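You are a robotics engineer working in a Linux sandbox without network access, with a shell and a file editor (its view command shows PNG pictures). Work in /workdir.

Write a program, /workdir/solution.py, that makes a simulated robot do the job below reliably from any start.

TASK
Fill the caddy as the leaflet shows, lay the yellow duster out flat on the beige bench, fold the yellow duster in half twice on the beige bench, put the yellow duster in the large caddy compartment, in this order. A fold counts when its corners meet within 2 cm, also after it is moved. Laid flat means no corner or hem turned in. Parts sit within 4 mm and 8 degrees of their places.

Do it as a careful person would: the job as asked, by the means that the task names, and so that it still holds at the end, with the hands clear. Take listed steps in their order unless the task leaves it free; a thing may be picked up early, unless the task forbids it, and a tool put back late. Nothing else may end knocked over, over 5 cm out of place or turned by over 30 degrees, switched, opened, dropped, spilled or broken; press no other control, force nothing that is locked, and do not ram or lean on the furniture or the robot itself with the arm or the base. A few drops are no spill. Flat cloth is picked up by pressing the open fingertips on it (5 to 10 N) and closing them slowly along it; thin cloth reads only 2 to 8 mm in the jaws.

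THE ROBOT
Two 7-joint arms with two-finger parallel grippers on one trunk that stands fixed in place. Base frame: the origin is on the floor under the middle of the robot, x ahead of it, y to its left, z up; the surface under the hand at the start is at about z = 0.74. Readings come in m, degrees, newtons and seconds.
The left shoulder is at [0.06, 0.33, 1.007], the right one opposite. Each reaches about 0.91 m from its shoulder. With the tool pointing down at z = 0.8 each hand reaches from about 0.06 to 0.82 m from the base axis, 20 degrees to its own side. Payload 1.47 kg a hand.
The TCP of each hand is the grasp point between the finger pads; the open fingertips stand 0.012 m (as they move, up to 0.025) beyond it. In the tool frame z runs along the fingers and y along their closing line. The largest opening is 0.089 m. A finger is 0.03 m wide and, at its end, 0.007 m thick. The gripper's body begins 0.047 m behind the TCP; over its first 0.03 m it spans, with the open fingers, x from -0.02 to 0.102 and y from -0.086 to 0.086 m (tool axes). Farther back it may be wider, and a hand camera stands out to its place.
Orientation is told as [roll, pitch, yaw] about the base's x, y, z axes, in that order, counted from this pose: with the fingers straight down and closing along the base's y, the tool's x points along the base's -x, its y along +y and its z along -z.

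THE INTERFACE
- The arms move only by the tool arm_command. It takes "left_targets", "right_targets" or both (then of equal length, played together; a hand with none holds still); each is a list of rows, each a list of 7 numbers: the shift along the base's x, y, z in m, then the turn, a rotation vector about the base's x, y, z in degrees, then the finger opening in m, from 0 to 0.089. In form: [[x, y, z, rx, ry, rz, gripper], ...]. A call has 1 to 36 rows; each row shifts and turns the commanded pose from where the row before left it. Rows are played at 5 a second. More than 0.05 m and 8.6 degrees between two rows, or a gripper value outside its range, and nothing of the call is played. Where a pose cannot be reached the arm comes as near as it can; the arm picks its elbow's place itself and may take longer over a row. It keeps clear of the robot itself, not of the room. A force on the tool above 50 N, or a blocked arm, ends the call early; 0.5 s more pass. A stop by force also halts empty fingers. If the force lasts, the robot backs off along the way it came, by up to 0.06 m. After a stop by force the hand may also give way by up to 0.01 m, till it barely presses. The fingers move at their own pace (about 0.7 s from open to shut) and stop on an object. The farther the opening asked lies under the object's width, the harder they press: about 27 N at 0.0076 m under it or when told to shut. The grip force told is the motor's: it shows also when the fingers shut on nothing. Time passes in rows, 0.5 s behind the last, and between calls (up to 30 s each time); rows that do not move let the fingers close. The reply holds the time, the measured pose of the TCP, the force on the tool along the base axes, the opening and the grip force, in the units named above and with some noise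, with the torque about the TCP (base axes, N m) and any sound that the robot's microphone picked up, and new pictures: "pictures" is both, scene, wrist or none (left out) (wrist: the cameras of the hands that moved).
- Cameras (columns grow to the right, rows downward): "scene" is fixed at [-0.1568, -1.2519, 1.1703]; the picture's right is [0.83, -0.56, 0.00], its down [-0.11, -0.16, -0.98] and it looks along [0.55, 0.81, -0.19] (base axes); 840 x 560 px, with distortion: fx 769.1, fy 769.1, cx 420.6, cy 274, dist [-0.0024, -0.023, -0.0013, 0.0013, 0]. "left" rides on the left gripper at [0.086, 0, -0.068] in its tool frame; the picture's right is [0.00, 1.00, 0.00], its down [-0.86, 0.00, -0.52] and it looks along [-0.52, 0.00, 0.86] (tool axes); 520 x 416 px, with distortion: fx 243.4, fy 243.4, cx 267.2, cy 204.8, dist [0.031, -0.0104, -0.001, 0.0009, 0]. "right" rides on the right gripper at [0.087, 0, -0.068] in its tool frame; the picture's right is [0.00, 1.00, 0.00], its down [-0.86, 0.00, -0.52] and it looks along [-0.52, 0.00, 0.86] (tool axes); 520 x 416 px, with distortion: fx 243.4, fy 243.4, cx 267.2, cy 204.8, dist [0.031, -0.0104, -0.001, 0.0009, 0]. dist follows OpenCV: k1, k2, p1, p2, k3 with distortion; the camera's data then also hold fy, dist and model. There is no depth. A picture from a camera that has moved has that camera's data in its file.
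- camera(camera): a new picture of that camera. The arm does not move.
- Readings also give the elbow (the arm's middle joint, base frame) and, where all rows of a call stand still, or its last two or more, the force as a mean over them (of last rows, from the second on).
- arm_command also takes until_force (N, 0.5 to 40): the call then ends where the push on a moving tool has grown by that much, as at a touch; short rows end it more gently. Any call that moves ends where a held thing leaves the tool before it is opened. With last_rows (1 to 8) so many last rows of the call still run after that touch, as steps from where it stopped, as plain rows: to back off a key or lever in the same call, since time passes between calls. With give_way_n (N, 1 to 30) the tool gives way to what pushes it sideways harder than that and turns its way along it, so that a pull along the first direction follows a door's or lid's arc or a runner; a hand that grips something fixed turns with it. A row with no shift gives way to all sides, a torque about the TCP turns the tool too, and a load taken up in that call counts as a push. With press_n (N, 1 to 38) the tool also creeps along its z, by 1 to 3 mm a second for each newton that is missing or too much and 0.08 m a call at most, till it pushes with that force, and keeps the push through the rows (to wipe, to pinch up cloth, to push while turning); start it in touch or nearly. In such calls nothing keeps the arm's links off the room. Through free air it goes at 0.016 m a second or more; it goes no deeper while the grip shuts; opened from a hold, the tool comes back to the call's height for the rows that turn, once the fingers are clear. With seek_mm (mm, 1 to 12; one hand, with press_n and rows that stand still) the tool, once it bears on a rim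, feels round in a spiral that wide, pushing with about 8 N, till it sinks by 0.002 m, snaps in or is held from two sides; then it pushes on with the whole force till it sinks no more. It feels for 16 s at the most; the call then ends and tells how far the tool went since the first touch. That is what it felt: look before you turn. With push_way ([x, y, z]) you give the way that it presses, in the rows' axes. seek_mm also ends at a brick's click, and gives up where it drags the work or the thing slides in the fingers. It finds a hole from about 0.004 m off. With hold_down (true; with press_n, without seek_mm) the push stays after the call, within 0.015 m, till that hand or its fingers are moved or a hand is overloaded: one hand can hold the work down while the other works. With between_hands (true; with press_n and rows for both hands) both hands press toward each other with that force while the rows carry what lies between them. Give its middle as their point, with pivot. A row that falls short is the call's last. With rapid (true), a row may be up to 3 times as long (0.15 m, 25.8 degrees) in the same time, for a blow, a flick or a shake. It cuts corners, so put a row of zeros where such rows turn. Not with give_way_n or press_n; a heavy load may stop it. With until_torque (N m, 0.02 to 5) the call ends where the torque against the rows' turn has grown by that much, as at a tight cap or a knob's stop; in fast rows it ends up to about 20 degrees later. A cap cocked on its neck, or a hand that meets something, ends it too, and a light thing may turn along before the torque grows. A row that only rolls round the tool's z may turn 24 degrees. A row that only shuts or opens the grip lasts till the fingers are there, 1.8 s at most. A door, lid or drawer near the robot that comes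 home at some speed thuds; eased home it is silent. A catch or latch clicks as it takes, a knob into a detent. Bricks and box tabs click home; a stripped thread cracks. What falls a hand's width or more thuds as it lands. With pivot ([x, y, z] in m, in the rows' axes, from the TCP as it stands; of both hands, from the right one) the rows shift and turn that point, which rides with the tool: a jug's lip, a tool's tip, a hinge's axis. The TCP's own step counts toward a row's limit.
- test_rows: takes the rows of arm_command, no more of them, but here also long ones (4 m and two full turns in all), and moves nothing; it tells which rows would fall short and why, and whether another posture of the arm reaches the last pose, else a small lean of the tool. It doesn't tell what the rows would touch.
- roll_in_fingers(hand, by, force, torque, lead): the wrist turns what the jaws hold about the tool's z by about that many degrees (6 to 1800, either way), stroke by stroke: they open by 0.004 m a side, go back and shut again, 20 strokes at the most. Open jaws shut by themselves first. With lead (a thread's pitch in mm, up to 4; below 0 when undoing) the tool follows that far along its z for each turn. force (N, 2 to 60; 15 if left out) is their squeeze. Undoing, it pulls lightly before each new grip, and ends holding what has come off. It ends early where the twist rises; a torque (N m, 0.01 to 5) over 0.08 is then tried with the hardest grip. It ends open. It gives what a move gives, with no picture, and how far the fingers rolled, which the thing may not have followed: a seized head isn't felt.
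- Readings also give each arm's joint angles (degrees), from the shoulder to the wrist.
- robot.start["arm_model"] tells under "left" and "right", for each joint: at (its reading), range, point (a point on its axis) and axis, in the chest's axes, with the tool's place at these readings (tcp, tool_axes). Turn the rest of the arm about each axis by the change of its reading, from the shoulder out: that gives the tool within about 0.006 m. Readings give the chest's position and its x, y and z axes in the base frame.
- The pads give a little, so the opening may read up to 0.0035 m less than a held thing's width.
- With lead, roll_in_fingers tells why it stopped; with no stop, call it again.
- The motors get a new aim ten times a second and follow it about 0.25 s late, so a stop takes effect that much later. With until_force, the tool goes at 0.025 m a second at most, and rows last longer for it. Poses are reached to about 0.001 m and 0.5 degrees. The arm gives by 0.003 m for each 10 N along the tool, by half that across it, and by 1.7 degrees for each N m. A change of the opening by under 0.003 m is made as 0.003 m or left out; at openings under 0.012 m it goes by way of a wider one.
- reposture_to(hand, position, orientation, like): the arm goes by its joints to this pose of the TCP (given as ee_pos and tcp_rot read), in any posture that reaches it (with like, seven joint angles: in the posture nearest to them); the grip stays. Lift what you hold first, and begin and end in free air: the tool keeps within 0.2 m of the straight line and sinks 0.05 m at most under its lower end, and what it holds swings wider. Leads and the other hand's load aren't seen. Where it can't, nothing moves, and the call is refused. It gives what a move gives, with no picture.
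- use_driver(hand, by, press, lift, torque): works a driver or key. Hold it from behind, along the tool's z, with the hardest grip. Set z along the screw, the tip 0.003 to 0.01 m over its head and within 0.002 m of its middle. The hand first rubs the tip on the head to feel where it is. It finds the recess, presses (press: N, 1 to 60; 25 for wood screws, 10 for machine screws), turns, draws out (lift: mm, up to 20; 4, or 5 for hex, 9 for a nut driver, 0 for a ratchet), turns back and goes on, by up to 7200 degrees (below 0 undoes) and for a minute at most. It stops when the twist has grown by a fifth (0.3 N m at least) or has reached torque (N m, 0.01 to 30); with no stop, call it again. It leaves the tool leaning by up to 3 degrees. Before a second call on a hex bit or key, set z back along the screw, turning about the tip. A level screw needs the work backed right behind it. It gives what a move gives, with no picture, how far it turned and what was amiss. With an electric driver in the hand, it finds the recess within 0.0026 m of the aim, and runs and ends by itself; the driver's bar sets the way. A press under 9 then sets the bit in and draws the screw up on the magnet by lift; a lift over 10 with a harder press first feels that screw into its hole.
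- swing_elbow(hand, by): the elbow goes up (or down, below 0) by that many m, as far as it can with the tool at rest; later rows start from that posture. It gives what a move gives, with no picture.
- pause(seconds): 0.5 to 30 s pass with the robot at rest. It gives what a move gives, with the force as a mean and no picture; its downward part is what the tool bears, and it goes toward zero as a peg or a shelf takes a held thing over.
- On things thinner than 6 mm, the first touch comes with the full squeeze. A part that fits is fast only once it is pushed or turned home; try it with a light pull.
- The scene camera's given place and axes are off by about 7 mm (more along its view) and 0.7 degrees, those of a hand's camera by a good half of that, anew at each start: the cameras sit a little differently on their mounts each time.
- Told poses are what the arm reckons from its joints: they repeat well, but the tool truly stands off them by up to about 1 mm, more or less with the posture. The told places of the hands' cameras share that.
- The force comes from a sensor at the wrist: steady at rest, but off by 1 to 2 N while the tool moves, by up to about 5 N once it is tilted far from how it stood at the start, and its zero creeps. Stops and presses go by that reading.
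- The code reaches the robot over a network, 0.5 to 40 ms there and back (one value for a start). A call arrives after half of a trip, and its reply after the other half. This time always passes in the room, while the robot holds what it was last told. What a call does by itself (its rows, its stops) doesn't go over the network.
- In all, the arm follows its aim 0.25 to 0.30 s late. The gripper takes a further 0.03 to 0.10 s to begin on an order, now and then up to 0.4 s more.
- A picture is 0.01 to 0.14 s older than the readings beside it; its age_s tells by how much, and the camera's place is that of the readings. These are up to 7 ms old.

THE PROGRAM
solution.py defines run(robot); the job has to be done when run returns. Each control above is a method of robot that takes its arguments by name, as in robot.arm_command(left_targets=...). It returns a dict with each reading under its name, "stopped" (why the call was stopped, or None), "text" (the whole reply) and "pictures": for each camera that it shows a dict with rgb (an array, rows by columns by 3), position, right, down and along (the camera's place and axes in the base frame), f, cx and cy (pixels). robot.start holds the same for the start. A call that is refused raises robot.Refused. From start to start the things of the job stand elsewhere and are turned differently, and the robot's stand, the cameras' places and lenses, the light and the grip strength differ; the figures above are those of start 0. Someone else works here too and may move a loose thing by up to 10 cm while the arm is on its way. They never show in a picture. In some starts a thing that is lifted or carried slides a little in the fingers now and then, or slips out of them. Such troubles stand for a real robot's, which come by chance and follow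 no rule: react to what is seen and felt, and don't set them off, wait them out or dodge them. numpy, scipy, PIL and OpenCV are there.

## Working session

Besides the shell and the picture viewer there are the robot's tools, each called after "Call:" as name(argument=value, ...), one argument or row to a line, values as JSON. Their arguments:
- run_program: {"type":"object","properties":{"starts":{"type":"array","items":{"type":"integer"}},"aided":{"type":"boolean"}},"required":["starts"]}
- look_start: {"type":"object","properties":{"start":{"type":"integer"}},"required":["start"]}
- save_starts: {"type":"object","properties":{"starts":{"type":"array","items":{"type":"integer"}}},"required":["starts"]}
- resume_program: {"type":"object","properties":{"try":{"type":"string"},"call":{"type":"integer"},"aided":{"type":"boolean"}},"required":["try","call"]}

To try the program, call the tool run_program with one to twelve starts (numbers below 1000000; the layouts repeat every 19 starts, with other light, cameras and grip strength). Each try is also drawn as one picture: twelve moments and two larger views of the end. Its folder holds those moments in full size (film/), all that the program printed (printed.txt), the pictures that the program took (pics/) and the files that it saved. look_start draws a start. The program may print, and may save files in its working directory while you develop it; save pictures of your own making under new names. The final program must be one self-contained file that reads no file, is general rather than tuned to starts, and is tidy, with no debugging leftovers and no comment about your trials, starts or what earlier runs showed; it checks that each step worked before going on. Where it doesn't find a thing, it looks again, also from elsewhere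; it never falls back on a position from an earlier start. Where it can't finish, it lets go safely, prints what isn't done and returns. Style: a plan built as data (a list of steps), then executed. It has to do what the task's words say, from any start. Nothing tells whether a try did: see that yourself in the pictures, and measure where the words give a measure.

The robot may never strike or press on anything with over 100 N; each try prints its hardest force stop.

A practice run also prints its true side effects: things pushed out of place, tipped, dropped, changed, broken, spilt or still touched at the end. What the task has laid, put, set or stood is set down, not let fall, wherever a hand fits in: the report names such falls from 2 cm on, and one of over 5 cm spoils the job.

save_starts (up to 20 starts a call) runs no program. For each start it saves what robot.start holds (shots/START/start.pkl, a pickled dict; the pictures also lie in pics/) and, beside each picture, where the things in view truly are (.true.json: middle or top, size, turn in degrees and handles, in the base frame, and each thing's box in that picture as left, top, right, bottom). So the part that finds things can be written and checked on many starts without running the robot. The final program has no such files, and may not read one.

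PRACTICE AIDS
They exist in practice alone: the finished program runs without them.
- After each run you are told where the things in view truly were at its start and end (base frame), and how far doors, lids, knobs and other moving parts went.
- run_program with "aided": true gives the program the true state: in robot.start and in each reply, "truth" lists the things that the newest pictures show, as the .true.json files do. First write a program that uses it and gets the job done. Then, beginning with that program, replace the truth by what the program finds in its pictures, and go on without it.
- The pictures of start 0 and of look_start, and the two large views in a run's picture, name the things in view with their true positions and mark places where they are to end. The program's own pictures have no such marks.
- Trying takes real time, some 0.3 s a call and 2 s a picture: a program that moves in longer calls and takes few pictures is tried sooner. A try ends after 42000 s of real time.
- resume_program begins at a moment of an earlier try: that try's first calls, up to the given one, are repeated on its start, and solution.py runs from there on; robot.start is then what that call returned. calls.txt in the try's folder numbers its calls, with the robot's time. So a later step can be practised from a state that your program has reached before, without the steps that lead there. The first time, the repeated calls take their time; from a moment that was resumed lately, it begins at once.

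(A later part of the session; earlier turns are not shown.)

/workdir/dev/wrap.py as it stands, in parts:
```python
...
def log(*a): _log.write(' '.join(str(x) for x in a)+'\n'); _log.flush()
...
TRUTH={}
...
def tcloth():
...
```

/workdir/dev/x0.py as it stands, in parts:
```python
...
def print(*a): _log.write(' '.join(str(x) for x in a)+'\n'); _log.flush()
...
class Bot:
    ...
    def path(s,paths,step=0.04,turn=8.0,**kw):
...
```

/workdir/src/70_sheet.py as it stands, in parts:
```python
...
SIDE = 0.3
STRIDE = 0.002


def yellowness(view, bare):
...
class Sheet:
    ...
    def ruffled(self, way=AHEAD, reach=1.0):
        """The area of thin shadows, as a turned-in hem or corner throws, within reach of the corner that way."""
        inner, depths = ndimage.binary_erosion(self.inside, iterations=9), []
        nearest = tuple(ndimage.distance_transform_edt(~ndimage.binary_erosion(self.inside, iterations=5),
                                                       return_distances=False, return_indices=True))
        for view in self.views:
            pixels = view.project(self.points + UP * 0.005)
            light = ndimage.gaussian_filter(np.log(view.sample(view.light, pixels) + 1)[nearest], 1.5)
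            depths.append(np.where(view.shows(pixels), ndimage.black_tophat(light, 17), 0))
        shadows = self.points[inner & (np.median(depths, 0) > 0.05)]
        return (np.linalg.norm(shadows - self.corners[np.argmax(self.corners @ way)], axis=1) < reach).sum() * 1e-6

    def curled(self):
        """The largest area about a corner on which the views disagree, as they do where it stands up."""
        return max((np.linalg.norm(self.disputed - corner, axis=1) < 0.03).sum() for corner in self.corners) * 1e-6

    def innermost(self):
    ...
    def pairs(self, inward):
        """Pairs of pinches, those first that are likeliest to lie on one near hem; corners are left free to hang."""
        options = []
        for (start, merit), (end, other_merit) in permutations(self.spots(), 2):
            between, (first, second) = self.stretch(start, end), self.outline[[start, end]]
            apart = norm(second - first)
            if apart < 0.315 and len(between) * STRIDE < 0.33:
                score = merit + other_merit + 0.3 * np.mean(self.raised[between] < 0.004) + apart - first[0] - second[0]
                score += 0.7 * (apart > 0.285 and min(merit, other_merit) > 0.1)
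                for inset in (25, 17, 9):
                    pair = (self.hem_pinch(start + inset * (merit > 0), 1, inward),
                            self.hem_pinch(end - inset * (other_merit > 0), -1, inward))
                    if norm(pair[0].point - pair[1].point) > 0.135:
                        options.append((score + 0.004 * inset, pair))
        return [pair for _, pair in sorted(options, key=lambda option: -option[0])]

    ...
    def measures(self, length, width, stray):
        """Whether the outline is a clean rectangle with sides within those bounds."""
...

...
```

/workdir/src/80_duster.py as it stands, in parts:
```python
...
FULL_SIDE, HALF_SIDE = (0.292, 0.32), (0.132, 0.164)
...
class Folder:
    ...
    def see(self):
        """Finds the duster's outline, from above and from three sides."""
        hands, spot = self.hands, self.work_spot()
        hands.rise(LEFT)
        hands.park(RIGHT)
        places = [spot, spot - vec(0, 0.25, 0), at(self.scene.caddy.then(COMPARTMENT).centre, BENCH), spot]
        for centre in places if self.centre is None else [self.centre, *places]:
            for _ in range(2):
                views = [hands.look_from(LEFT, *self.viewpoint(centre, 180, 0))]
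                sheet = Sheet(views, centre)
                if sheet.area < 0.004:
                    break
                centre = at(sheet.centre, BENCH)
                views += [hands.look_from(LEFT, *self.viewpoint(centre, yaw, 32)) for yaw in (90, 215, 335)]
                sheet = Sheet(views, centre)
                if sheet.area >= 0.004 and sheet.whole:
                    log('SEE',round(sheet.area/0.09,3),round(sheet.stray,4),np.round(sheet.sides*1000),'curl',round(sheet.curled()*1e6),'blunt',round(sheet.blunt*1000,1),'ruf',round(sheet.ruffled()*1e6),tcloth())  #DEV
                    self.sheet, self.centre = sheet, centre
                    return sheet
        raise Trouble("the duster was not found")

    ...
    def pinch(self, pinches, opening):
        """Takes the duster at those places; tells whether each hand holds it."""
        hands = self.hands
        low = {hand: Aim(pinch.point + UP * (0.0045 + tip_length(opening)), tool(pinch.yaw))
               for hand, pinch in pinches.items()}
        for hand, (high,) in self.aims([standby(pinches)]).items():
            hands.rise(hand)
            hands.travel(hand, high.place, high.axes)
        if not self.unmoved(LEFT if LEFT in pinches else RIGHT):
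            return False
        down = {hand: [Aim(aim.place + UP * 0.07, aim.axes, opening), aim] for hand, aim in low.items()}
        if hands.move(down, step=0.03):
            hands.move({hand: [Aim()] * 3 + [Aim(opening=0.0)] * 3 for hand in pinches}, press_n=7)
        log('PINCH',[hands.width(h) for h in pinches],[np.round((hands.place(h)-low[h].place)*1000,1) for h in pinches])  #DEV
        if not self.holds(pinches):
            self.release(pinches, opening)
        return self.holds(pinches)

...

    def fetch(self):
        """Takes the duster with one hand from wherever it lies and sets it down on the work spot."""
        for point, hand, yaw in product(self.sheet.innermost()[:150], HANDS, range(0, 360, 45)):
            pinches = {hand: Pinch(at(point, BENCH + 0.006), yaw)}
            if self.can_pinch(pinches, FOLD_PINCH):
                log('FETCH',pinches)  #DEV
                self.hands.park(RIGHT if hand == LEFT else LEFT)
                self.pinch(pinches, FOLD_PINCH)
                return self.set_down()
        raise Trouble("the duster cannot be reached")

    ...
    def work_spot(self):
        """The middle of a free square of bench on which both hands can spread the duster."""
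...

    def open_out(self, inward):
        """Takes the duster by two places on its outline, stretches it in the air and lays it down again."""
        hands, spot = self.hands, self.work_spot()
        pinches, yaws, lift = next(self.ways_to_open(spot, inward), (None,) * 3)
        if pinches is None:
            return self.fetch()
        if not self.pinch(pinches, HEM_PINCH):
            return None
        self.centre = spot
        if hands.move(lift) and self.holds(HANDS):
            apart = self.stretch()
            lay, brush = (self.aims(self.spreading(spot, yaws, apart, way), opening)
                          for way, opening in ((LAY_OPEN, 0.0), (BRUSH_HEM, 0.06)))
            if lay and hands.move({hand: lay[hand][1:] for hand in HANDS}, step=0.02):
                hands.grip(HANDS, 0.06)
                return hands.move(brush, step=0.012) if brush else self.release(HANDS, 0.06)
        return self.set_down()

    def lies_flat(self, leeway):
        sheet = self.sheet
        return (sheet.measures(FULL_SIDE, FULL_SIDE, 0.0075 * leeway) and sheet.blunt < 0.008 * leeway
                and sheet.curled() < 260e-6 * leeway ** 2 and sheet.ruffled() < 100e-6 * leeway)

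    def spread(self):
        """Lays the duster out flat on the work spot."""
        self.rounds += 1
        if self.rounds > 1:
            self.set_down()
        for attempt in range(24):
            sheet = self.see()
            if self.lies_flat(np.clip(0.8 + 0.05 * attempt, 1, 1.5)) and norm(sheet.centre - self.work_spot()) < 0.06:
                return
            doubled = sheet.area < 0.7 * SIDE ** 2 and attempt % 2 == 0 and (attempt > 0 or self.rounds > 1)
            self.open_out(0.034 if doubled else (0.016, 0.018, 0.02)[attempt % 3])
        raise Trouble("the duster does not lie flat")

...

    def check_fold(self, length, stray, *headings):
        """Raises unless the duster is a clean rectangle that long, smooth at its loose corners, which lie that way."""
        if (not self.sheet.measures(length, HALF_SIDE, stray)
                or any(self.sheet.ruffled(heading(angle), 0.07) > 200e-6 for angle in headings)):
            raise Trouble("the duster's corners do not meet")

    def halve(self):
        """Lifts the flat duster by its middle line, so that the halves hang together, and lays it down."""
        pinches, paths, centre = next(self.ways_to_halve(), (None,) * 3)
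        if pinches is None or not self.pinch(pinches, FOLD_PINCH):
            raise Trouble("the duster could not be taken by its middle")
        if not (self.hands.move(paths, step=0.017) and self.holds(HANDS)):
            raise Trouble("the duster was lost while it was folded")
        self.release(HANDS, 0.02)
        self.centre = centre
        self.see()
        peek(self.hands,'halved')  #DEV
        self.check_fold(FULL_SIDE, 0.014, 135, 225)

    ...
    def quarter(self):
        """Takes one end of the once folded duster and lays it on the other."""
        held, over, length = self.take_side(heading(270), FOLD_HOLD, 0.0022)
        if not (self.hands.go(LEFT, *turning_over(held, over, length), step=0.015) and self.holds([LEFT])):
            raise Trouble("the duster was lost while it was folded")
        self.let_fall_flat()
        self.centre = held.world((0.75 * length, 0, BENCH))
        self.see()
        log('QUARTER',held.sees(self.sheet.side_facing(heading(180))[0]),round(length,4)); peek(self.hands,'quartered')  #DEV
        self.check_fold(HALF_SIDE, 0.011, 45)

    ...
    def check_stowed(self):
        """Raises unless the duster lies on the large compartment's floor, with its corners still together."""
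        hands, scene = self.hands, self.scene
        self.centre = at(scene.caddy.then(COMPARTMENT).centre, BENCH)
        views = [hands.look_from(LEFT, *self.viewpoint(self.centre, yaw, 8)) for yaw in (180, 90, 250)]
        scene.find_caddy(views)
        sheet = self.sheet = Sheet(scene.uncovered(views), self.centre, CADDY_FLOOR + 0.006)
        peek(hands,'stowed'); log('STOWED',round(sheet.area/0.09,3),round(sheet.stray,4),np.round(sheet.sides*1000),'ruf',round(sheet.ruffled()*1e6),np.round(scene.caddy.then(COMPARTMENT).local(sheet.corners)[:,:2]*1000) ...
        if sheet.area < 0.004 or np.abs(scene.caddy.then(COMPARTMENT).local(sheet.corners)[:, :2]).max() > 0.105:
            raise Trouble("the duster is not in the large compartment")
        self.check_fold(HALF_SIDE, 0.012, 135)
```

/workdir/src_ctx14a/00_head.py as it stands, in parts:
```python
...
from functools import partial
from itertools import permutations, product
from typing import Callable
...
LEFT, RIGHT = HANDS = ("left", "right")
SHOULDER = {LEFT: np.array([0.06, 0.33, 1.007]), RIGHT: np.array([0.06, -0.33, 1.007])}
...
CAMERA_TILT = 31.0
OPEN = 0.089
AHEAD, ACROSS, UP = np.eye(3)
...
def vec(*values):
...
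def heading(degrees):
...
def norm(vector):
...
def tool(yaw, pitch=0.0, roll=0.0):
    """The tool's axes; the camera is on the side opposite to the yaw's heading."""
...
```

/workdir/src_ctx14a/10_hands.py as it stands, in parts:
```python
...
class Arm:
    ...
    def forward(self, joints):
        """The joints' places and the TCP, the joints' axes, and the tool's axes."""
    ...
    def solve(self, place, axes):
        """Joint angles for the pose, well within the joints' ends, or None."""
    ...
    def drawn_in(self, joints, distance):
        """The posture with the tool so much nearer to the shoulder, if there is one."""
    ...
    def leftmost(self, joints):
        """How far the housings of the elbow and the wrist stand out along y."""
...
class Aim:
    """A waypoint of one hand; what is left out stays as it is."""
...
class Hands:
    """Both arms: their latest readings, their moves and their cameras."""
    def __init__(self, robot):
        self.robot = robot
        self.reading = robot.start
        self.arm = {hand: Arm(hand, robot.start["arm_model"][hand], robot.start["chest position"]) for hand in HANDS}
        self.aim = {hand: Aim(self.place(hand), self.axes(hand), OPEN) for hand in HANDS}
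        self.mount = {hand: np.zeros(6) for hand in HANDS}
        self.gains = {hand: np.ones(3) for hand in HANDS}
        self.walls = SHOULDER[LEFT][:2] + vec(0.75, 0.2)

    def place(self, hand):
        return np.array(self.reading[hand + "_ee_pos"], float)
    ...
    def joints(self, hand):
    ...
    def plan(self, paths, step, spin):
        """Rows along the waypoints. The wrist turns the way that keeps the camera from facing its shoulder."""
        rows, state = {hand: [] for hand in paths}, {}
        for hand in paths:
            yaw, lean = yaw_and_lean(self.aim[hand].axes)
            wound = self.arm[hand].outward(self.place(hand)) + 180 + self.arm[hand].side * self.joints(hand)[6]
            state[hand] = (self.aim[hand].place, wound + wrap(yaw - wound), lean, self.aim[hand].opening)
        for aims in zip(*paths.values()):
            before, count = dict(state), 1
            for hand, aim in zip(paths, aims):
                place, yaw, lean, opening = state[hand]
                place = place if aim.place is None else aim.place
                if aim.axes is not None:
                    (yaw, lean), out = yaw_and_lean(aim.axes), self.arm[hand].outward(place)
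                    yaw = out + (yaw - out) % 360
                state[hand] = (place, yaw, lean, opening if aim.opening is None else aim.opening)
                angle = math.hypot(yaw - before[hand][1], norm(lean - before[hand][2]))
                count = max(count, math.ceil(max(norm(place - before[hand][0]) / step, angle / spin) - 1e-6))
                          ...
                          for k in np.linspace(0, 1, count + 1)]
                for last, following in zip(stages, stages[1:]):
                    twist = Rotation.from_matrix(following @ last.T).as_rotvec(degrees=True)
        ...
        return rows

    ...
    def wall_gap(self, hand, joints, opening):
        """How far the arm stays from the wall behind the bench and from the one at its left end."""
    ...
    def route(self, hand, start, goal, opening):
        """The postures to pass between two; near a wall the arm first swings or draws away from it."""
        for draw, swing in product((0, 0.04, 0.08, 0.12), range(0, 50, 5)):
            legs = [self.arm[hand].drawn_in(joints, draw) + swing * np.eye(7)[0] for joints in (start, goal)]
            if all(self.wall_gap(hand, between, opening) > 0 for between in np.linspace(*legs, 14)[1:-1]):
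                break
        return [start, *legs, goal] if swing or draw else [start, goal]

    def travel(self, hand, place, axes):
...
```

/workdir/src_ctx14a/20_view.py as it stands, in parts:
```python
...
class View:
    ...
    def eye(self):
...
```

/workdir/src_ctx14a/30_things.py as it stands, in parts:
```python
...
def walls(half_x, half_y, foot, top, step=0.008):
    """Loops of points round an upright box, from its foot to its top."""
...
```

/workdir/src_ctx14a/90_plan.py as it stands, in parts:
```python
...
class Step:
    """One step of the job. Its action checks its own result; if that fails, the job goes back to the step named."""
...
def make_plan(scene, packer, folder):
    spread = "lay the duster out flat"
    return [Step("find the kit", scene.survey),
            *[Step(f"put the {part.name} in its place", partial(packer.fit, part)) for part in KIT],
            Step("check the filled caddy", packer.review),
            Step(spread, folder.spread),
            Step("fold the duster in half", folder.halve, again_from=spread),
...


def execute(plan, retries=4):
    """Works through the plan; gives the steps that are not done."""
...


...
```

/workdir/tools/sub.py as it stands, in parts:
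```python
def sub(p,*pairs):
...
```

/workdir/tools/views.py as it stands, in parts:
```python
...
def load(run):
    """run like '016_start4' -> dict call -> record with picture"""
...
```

```bash
cd /workdir/tools && cat > a.py <<'EOF'
from lib import *
class R: pass
def H_of(s):
    r=R(); r.start=pickle.load(open(f'/workdir/shots/{s}/start.pkl','rb')); return Hands(r)
H=H_of(418); A=H.arm[LEFT]; j=H.joints(LEFT); g=A.solve(vec(0.46,0.33,1.15),tool(180,CAMERA_TILT))
print(j,H.place(LEFT),H.reading['left_elbow'],H.wall_gap(LEFT,j,OPEN)); 
for q in H.route(LEFT,j,g,OPEN): print(np.round(q),round(H.wall_gap(LEFT,q,OPEN),3),A.forward(q)[0][[3,5,7]].ravel())
q=vec(76,-35,-23,132,-8,70,-108); print(A.leftmost(q),A.forward(q)[0][[3,5,7]].ravel(),A.forward(q)[1][3])
import os
for s in sorted(map(int,os.listdir('/workdir/shots'))):
    try: H=H_of(s)
    except Exception: continue
    j=H.joints(LEFT); r=H.route(LEFT,j,g,OPEN); worst=min(H.wall_gap(LEFT,b,OPEN) for a,c in zip(r,r[1:]) for b in np.linspace(a,c,14))
    if len(r)>2 or worst<0.005: print(s,s%19,np.round(j),np.round(r[1][:3]),np.round(r[-2][:3]),round(worst,3))
EOF
python a.py | head -40
```

```text
[  50.8  -21.1  -38.9  126.5  -13.9   70.7 -161.5] [0.451  0.2858 1.0062] [0.0431, 0.4029, 1.2949] -0.010763863112947747
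[  51.  -21.  -39.  126.  -14.   71. -162.] -0.011 [0.0429 0.4032 1.295  0.379  0.3104 1.2532 0.4513 0.2865 1.0065]
[  96.  -21.  -39.  126.  -14.   71. -162.] 0.032 [0.0995 0.3938 1.295  0.2716 0.0906 1.2532 0.3058 0.0225 1.0065]
[ 45. -63.   0. 143.  -0.  69.   0.] -0.091 [-0.1072  0.4974  1.1879  0.1221  0.2679  1.3225  0.2579  0.132   1.15  ]
[  0. -38.   0. 132.  -0.  55.   0.] 0.069 [-0.0794  0.3302  1.2701  0.2679  0.3301  1.3225  0.46    0.33    1.15  ]
0.5671615502364762 [0.0488 0.4598 1.2747 0.2446 0.169  1.296  0.2919 0.0552 1.0691] [ 0.8156  0.5333 -0.2241]
0 0 [  75.  -21.  -52.  119.  -17.   74. -150.] [ 15. -20.   0.] [  0. -46.   0.] -0.017
1 1 [-52. -18.  25. 131.   8.  66. 149.] [-42. -18.  25.] [ 10. -38.   0.] -0.046
2 2 [-42. -18.  14. 114.   4.  83. 150.] [-32. -18.  14.] [ 10. -38.   0.] -0.055
3 3 [-59. -16.  31. 110.   8.  83. 150.] [-54. -16.  31.] [  5. -38.   0.] -0.045
4 4 [-85. -16.  64. 117.  15.  70. 154.] [  0. -38.   0.] [-85. -16.  64.] 0.003
5 5 [-64. -18.  41. 117.  12.  77. 153.] [-59. -18.  41.] [  5. -38.   0.] -0.008
6 6 [  63.  -33.  -49.  117.  -24.   87. -159.] [108. -33. -49.] [ 45. -63.   0.] -0.103
7 7 [-88. -20.  59. 108.  18.  84. 147.] [-83. -20.  59.] [  5. -38.   0.] -0.02
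10 10 [  47.  -26.  -37.  124.  -16.   78. -163.] [ 92. -26. -37.] [ 45. -63.   0.] -0.094
11 11 [-65. -14.  43. 107.  10.  84. 156.] [  0. -38.   0.] [-65. -14.  43.] -0.001
12 12 [  66.  -40.  -37.  124.  -23.   90. -144.] [111. -40. -37.] [ 45. -63.   0.] -0.104
13 13 [-73. -23.  44. 122.  16.  76. 145.] [-68. -23.  44.] [  5. -38.   0.] -0.03
14 14 [-42. -15.  19. 119.   5.  76. 155.] [-37. -15.  19.] [  5. -38.   0.] -0.027
15 15 [-42. -24.  19. 120.   8.  82. 155.] [  0. -38.   0.] [-42. -24.  19.] 0.003
16 16 [-59. -21.  28. 116.  10.  83. 146.] [-49. -21.  28.] [ 10. -38.   0.] -0.047
17 17 [-42. -14.  20. 125.   5.  69. 156.] [-37. -14.  20.] [  5. -38.   0.] -0.02
18 18 [-24. -12.   7. 120.   2.  72. 162.] [  0. -38.   0.] [-24. -12.   7.] -0.006
301 16 [-41. -40.  11. 147.   7.  72. 145.] [-36. -40.  11.] [  5. -38.   0.] -0.019
302 17 [-84. -23.  61. 120.  21.  72. 148.] [  0. -38.   0.] [-84. -23.  61.] 0.004
305 1 [-47. -24.  13. 119.   5.  84. 145.] [-37. -24.  13.] [ 10. -38.   0.] -0.067
306 2 [-26. -14.   6. 122.   2.  72. 160.] [-21. -14.   6.] [  5. -38.   0.] -0.018
307 3 [-42. -22.  13. 118.   5.  84. 150.] [-32. -22.  13.] [ 10. -38.   0.] -0.043
308 4 [  74.  -49.  -40.  125.  -29.   96. -138.] [119. -49. -40.] [ 45. -63.   0.] -0.113
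312 8 [-63. -16.  41. 121.  11.  72. 154.] [-58. -16.  41.] [  5. -38.   0.] -0.009
314 10 [  54.  -30.  -42.  126.  -20.   78. -159.] [ 99. -30. -42.] [ 45. -63.   0.] -0.098
318 14 [-68. -37.  -3. 143.  -2.  74. 110.] [-27. -66.   0.] [ 45. -63.   0.] -0.166
319 15 [  61.  -46.  -40.  123.  -28.   94. -151.] [106. -46. -40.] [ 45. -63.   0.] -0.11
320 16 [-48. -23.  12. 118.   5.  84. 142.] [-34. -23.  12.] [ 15. -38.   0.] -0.084
321 17 [-68. -18.  46. 127.  14.  66. 151.] [-63. -18.  46.] [  5. -38.   0.] -0.013
322 18 [-67. -18.  44. 119.  13.  75. 152.] [  0. -38.   0.] [-67. -18.  44.] -0.005
324 1 [-71. -37.   1. 140.   1.  76. 110.] [-24. -65.   0.] [ 45. -63.   0.] -0.162
325 2 [-40.  -8.  22. 116.   3.  72. 160.] [-35.  -8.  22.] [  5. -38.   0.] -0.016
326 3 [-68. -24.  34. 122.  14.  79. 140.] [-58. -24.  34.] [ 10. -38.   0.] -0.06
327 4 [  65.  -43.  -36.  125.  -24.   92. -144.] [110. -43. -36.] [ 45. -63.   0.] -0.106
```

```bash
cd /workdir && cat > /tmp/e6.py <<'EOF'
import sys; sys.path.insert(0,'tools')
from sub import sub
sub('10_hands.py',
('''        for draw, swing in product((0, 0.04, 0.08, 0.12), range(0, 50, 5)):
            legs = [self.arm[hand].drawn_in(joints, draw) + swing * np.eye(7)[0] for joints in (start, goal)]
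            if all(self.wall_gap(hand, between, opening) > 0 for between in np.linspace(*legs, 14)[1:-1]):
                break
        return [start, *legs, goal] if swing or draw else [start, goal]
''','''        options = []
        for draw, swing in product((0, 0.05, 0.1), range(0, 50, 5)):
            detour = [self.arm[hand].drawn_in(joints, draw) + swing * np.eye(7)[0] for joints in (start, goal)]
            way = [start, *detour, goal] if swing or draw else [start, goal]
            gaps = [self.wall_gap(hand, joints, opening) for leg in zip(way, way[1:]) for joints in np.linspace(*leg, 14)]
            options.append((np.minimum(gaps, 0).sum(), way))
            if min(gaps) >= min(gaps[0], gaps[-1], 0):
                return way
        return max(options, key=lambda option: option[0])[1]
'''),
('''        self.walls = SHOULDER[LEFT][:2] + vec(0.75, 0.2)
''','''        self.walls = SHOULDER[LEFT][:2] + vec(0.75, 0.2)
        self.walls[1] -= min(self.wall_gap(LEFT, self.joints(LEFT), OPEN), 0)
'''))
EOF
python /tmp/e6.py; cd tools; cat > a.py <<'EOF'
from lib import *
class R: pass
def H_of(s):
    r=R(); r.start=pickle.load(open(f'/workdir/shots/{s}/start.pkl','rb')); return Hands(r)
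import os
WALL={k:[t for n,t in layout(k).items() if n=='long divider'][0]['centre'][1]+0.28 for k in range(19)}
rows=[]
for s in sorted(map(int,os.listdir('/workdir/shots'))):
    try: H=H_of(s)
    except Exception: continue
    g=H.arm[LEFT].solve(vec(0.46,0.33,1.15),tool(180,CAMERA_TILT))
    j=H.joints(LEFT); r=H.route(LEFT,j,g,OPEN); w=H.walls[1]; H.walls[1]=WALL[s%19]; worst=min(H.wall_gap(LEFT,b,OPEN) for a,c in zip(r,r[1:]) for b in np.linspace(a,c,14))
    rows.append((round(worst,3),round(H.wall_gap(LEFT,j,OPEN),3),s,s%19,np.round(j),np.round(r[1][:3]),np.round(r[-2][:3])))
print(len(rows))
for r in sorted(rows,key=lambda r:r[0])[:12]: print(*r)
EOF
python a.py
```

```text
80
-0.019 -0.013 342 0 [  76.  -22.  -54.  119.  -18.   74. -152.] [121. -22. -54.] [ 45. -38.   0.]
-0.009 -0.009 6 6 [  63.  -33.  -49.  117.  -24.   87. -159.] [ -0. -38.   0.] [ 63. -33. -49.]
-0.007 -0.007 0 0 [  75.  -21.  -52.  119.  -17.   74. -150.] [ 15. -22.   0.] [  0. -48.   0.]
-0.007 -0.007 339 16 [-77. -15.   5. 122.   1.  73. 107.] [ -0. -38.   0.] [-77. -15.   5.]
-0.007 -0.007 349 7 [  80.  -52.  -43.  125.  -32.   96. -134.] [  0. -38.   0.] [ 80. -52. -43.]
-0.003 -0.003 308 4 [  74.  -49.  -40.  125.  -29.   96. -138.] [ -0. -38.   0.] [ 74. -49. -40.]
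-0.002 -0.002 324 1 [-71. -37.   1. 140.   1.  76. 110.] [  0. -38.   0.] [-71. -37.   1.]
-0.002 -0.001 418 0 [  51.  -21.  -39.  126.  -14.   71. -162.] [  0. -38.   0.] [ 51. -21. -39.]
0.003 0.003 341 18 [  72.  -47.  -40.  126.  -28.   94. -139.] [ -0. -38.   0.] [ 72. -47. -40.]
0.018 0.018 327 4 [  65.  -43.  -36.  125.  -24.   92. -144.] [ -0. -38.   0.] [ 65. -43. -36.]
0.018 0.018 347 5 [-60. -37.  -1. 143.  -0.  74. 120.] [  0. -38.   0.] [-60. -37.  -1.]
0.024 0.025 323 0 [  37.  -22.  -15.  118.   -6.   83. -156.] [ -0. -38.   0.] [ 37. -22. -15.]
```

```bash
cd /workdir && grep -B1 "^PINCH" runs/085_start404/log.txt | sed -n 31,38p | cut -c1-200; grep -h -B1 "^PINCH" runs/08[45]_*/log.txt | grep "pinch<\(open_out\|halve\)" | grep -o "F\[[^]]*\]" | tr -d 'F[]' | awk '{printf "%d\n",$3}' | sort -n | uniq -c | awk '{printf "%s:%s ",$2,$1}'; echo; grep -h "^PINCH" runs/08[245]_*/log.txt | sed 's/\] .*//; s/PINCH \[//' | tr ',' '\n' | awk '$1<0.0026{printf "%.1f\n",$1*1000}' | sort -n | uniq -c | awk '{printf "%s:%s ",$2,$1}'
```

```text
  #360 719s/1081 pinch<fetch<open_out l:[0.7116 0.0376 0.7673] [-0.1 -0.1 0. ] F[-1.6 0.3 6.8] T[-0.03 0.02 -0.02] w0.0 j[22, 68, 4, 44, -4, 68, -154]
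PINCH [0.0] [array([ 0.8, -1. , -5.8])]
--
  #384 763s/1121 pinch<fetch<open_out l:[0.7118 0.0383 0.7672] [-0.1 -0.5 -0.2] F[-0.9 0.2 6.6] T[-0.11 -0.04 -0.01] w0.0 j[22, 67, 4, 46, -4, 67, -155]
PINCH [0.0] [array([ 0.7, -1. , -5.9])]
--
  #408 806s/1159 pinch<fetch<open_out l:[0.7121 0.0385 0.7674] [-0.4 -0.4 0.1] F[-1.  0.4 7.3] T[-0.11 -0.04 -0.01] w0.0 j[24, 67, 1, 46, -1, 67, -156]
PINCH [0.0] [array([ 0.9, -1.2, -5.7])]
5:15 6:119 7:123 8:22 9:1 
0.0:98 1.1:3 1.2:3 1.6:1 1.9:10 2.0:6 2.1:1 2.2:5 2.3:56 2.4:99 2.5:47 
```

```bash
cd /workdir && for f in runs/08[2345]_*/log.txt; do case $f in *310*) continue;; esac; grep -B1 -E "^PINCH \[(0\.0[],]|.*, 0\.0\] \[)" $f | grep -v '^--' | paste - - | sed -E 's/^ *#[0-9]+ \S+ pinch<(\w+)\S* ([lr]:\[[^]]*\] \[[^]]*\]).*PINCH/\1 \2/; s/array//g' | sed "s/^/${f:5:3}_${f:14:3} /"; done | cut -c1-150 | head -40;  grep -h -B1 "^PINCH" runs/08[45]_*/log.txt | grep -A1 "pinch<fetch" | grep PINCH | grep -v "\[0.0\]" | head -5; grep -h -B1 "^PINCH" runs/08[45]_*/log.txt | grep -A1 "pinch<halve" | grep PINCH | head -3
```

```text
082_300 open_out l:[0.4051 0.0322 0.7664] [  0.6  0. -136.6] [0.0047, 0.0] [([ 1.3, -1.6, -2. ]), ([ 0.8,  0.8, -2.4])]
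082_300 open_out l:[0.4819 0.0571 0.7692] [ 0.7 -0.2 -90.2] [0.0143, 0.0] [([ 2.4, -0.9,  0.8]), ([0.6, 2.8, 0.4])]
082_300 open_out l:[ 0.4983 -0.1633 0.7661] [  0.4  0.5 -172.3] [0.0065, 0.0] [([ 2.2, -1.2, -2.3]), ([ 0.7,  2.9, -0.1])]
082_300 open_out l:[ 0.4952 -0.1014 0.8318] [ -0.1  0.1 -80.3] [0.0, 0.0] [([-4.2,  0.7, 63.4]), ([ 0.1,  0.1, 51.7])]
082_301 open_out l:[0.3792 0.0941 0.7659] [ 0.1 -0.3 -90.1] [0.0, 0.0028] [([ 1.1, -1.2, -2.5]), ([ 1. ,  1.3, -2.4])]
082_302 open_out l:[ 0.378 -0.0672 0.7658] [ 0.4 -0.4 -90.6] [0.0023, 0.0] [([ 1. , -2.3, -2.6]), ([ 1.2,  0.5, -2.6])]
082_302 open_out l:[ 0.4482 -0.2096 0.7679] [  0.4  -0.1 -117.2] [0.0, 0.0036] [([ 0.3, -0.3, -0.5]), ([ 1.3,  0.3, -0.7])]
082_303 open_out l:[0.6861 0.0504 0.7663] [  0.3  0. -177.5] [0.0, 0.0031] [([ 0.9, -0.8, -2.1]), ([ 2.1,  1.7, -2.2])]
082_304 open_out l:[ 0.4854 -0.2003 0.8304] [  0.   0.1 -139.8] [0.0, 0.0] [([-4.6, -0.7, 62. ]), ([-0.5, -0.2, 50.8])]
082_306 open_out l:[0.451 0.0828 0.7658] [ 0.1 -0.2 -92.6] [0.0027, 0.0] [([ 2.4, -1.5, -2.6]), ([ 1.4,  1.2, -2.3])]
083_300 open_out l:[0.4051 0.0325 0.7665] [  0.4  0.1 -136.9] [0.0044, 0.0] [([ 1.3, -1. , -1.9]), ([ 1.3,  1.1, -2.5])]
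084_403 open_out l:[0.4971 0.0317 0.7678] [  0.3  0.1 -126.2] [0.0, 0.0032] [([ 1.9, -1.7, -0.6]), ([ 1.5,  1.2, -2. ])]
085_404 fetch l:[0.7171 0.0483 0.7665] [-0.4 -0.2 -0.2] [0.0] [([ 1.5, -1.1, -6.6])]
085_404 fetch l:[0.7116 0.0376 0.7673] [-0.1 -0.1 0. ] [0.0] [([ 0.8, -1. , -5.8])]
085_404 fetch l:[0.7118 0.0383 0.7672] [-0.1 -0.5 -0.2] [0.0] [([ 0.7, -1. , -5.9])]
085_404 fetch l:[0.7121 0.0385 0.7674] [-0.4 -0.4 0.1] [0.0] [([ 0.9, -1.2, -5.7])]
085_404 fetch l:[0.7119 0.039 0.7672] [-0.3 -0.1 0.1] [0.0] [([ 1.4, -0.9, -5.9])]
085_404 fetch l:[0.7113 0.0391 0.7674] [-0.2 -0.2 -0.1] [0.0] [([ 0.9, -1.1, -5.7])]
085_404 fetch l:[0.7114 0.0391 0.7672] [-0.2 -0.1 0. ] [0.0] [([ 1.3, -1.4, -5.9])]
085_404 fetch l:[0.712 0.0384 0.7672] [-0.5 -0.4 -0.1] [0.0] [([ 1.6, -1.7, -5.9])]
085_404 fetch l:[0.7124 0.0546 0.7668] [-0.4 -0.2 -0.1] [0.0] [([ 1.4, -1.7, -6.3])]
085_404 fetch l:[0.7119 0.0561 0.767 ] [-0.4 -0.3 -0.1] [0.0] [([ 1.5, -1.3, -6.1])]
085_411 open_out l:[0.6369 0.0181 0.7692] [ 0.4 -0.3 -88.4] [0.0, 0.0] [([ 1.2, -1. ,  0.8]), ([1.3, 0.9, 2.8])]
085_412 open_out l:[0.4394 0.0644 0.7719] [  0.   0.3 -179.7] [0.0059, 0.0] [([ 1.9, -0.9,  3.5]), ([ 1.5, -0. ,  0.6])]
085_414 open_out l:[0.4056 0.0335 0.7667] [  0.6  -0.1 -135.7] [0.0029, 0.0] [([ 1.7, -1.9, -1.7]), ([ 1.5,  1. , -2.5])]
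085_414 open_out l:[0.6433 0.0751 0.7658] [ 0.4 -0.1 -88.5] [0.0029, 0.0] [([ 1.1, -1.4, -2.6]), ([ 2.1,  1.2, -0.4])]
PINCH [0.0025] [array([ 1.4,  2.3, -0.8])]
PINCH [0.0059] [array([ 2. , -1. , -4.6])]
PINCH [0.0043] [array([ 1.6, -0.9, -1.9])]
PINCH [0.0011] [array([ 1.5, -1.2, -5.5])]
PINCH [0.0011] [array([ 1.4, -1.5, -6. ])]
PINCH [0.0033, 0.0024] [array([ 1.6, -1.2, -0.3]), array([ 1.9,  0.5, -0.5])]
PINCH [0.0028, 0.0031] [array([ 2. , -1.2, -0.6]), array([ 2.2,  0.6, -0.8])]
PINCH [0.0031, 0.0028] [array([ 1.7, -1.2, -0.7]), array([ 1.7,  0.8, -1. ])]
```

```bash
cd /workdir && cat > /tmp/e7.py <<'EOF'
import sys; sys.path.insert(0,'tools')
from sub import sub
sub('10_hands.py',
('''            gaps = [self.wall_gap(hand, joints, opening) for leg in zip(way, way[1:]) for joints in np.linspace(*leg, 14)]
            options.append((np.minimum(gaps, 0).sum(), way))
''','''            gaps = [self.wall_gap(hand, stage, opening) for leg in pairwise(way) for stage in np.linspace(*leg, 14)]
            options.append((min(gaps), way))
'''),('for last, following in zip(stages, stages[1:]):','for last, following in pairwise(stages):'))
sub('00_head.py',('import permutations, product','import pairwise, permutations, product'))
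sub('70_sheet.py',
('''    def curled(self):
        """The largest area about a corner on which the views disagree, as they do where it stands up."""
        return max((np.linalg.norm(self.disputed - corner, axis=1) < 0.03).sum() for corner in self.corners) * 1e-6
''','''    def curled(self, way):
        """The area about the corner that way on which the views disagree, as they do where it stands up."""
        return self.near_corner(self.disputed, way, 0.03)

    def near_corner(self, cells, way, reach):
        corner = self.corners[np.argmax(self.corners @ way)]
        return (np.linalg.norm(cells - corner, axis=1) < reach).sum() * 1e-6
'''),
('''        shadows = self.points[inner & (np.median(depths, 0) > 0.05)]
        return (np.linalg.norm(shadows - self.corners[np.argmax(self.corners @ way)], axis=1) < reach).sum() * 1e-6
''','''        return self.near_corner(self.points[inner & (np.median(depths, 0) > 0.05)], way, reach)
'''),
('STRIDE = 0.002\n','STRIDE = 0.002\nFAR_LEFT, NEAR_LEFT, NEAR_RIGHT, FAR_RIGHT = DIAGONALS = [heading(angle) for angle in range(45, 360, 90)]\n'))
sub('80_duster.py',
("'curl',round(sheet.curled()*1e6),","'curl',round(max(map(sheet.curled,DIAGONALS))*1e6),"),
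("round(sheet.ruffled()*1e6),tcloth())  #DEV","round(sheet.ruffled()*1e6),tcloth()); log('CURL',[round(sheet.curled(d)*1e6) for d in DIAGONALS],tcurl())  #DEV"),
('[Aim()] * 3 + [Aim(opening=0.0)] * 3','[Aim()] * 6 + [Aim(opening=0.0)] * 3'),
('''    def fetch(self):''','''    def fetch(self, attempt):'''),
('HANDS, range(0, 360, 45)):','HANDS, np.arange(0, 360, 45) + 100 * attempt):'),
('''    def open_out(self, inward):
        """Takes the duster by two places on its outline, stretches it in the air and lays it down again."""
        hands, spot = self.hands, self.work_spot()
''','''    def open_out(self, attempt):
        """Takes the duster by two places near its outline, stretches it in the air and lays it down again.

        Where it lies double, every other pinch is set farther in, so as to take the upper layer alone."""
        hands, share = self.hands, self.sheet.area / SIDE ** 2
        doubled = share < 0.7 and attempt % 2 == 0 and (attempt > 0 or self.rounds > 1)
        inward = 0.034 if doubled else 0.016 + 0.002 * (attempt % 3)
        spot = self.work_spot() - AHEAD * 0.05 * (share < 0.3)
'''),
('return self.fetch()','return self.fetch(attempt)'),
('''            doubled = sheet.area < 0.7 * SIDE ** 2 and attempt % 2 == 0 and (attempt > 0 or self.rounds > 1)
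            self.open_out(0.034 if doubled else (0.016, 0.018, 0.02)[attempt % 3])
''','''            self.open_out(attempt)
'''),
('''        sheet = self.sheet
        return (sheet.measures(FULL_SIDE, FULL_SIDE, 0.0075 * leeway) and sheet.blunt < 0.008 * leeway
                and sheet.curled() < 260e-6 * leeway ** 2 and sheet.ruffled() < 100e-6 * leeway)
''','''        """Whether the duster is a smooth, full square. The corner that will end on top must lie the flattest."""
        sheet = self.sheet
        curl = max(*map(sheet.curled, DIAGONALS), 3 * sheet.curled(FAR_RIGHT))
        return (sheet.measures(FULL_SIDE, FULL_SIDE, 0.0075 * leeway) and sheet.blunt < 0.0085 * leeway
                and curl < 350e-6 * leeway ** 2 and sheet.ruffled() < 100e-6 * leeway)
'''),
('def check_fold(self, length, stray, *headings):','def check_fold(self, length, stray, *corners):'),
('smooth at its loose corners, which lie that way.','smooth about its loose corners.'),
('''        if (not self.sheet.measures(length, HALF_SIDE, stray)
                or any(self.sheet.ruffled(heading(angle), 0.07) > 200e-6 for angle in headings)):
''','''        sheet = self.sheet
        if not sheet.measures(length, HALF_SIDE, stray) or any(sheet.ruffled(way, 0.07) > 200e-6 for way in corners):
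'''),
('0.014, 135, 225)','0.014, NEAR_LEFT, NEAR_RIGHT)'),('0.011, 45)','0.011, FAR_LEFT)'),('0.012, 135)','0.012, NEAR_LEFT)'),
)
sub('90_plan.py',
('''    spread = "lay the duster out flat"
    return [Step("find the kit", scene.survey),''','''    survey, spread = "find the kit", "lay the duster out flat"
    return [Step(survey, scene.survey, again_from=survey),'''),
('Step(spread, folder.spread),','Step(spread, folder.spread, again_from=spread),'),
('retries=4','retries=5'))
EOF
python /tmp/e7.py; cat >> dev/wrap.py <<'EOF'
def tcurl():
    t=TRUTH.get('yellow duster')
    if not t: return ''
    C=np.array(t['own_corners']); return [int(C[np.argmax(C@d),2]*1000-741) for d in DIAGONALS],t['lies_open']
EOF
tools/b.sh
```

```text
(no output)
```

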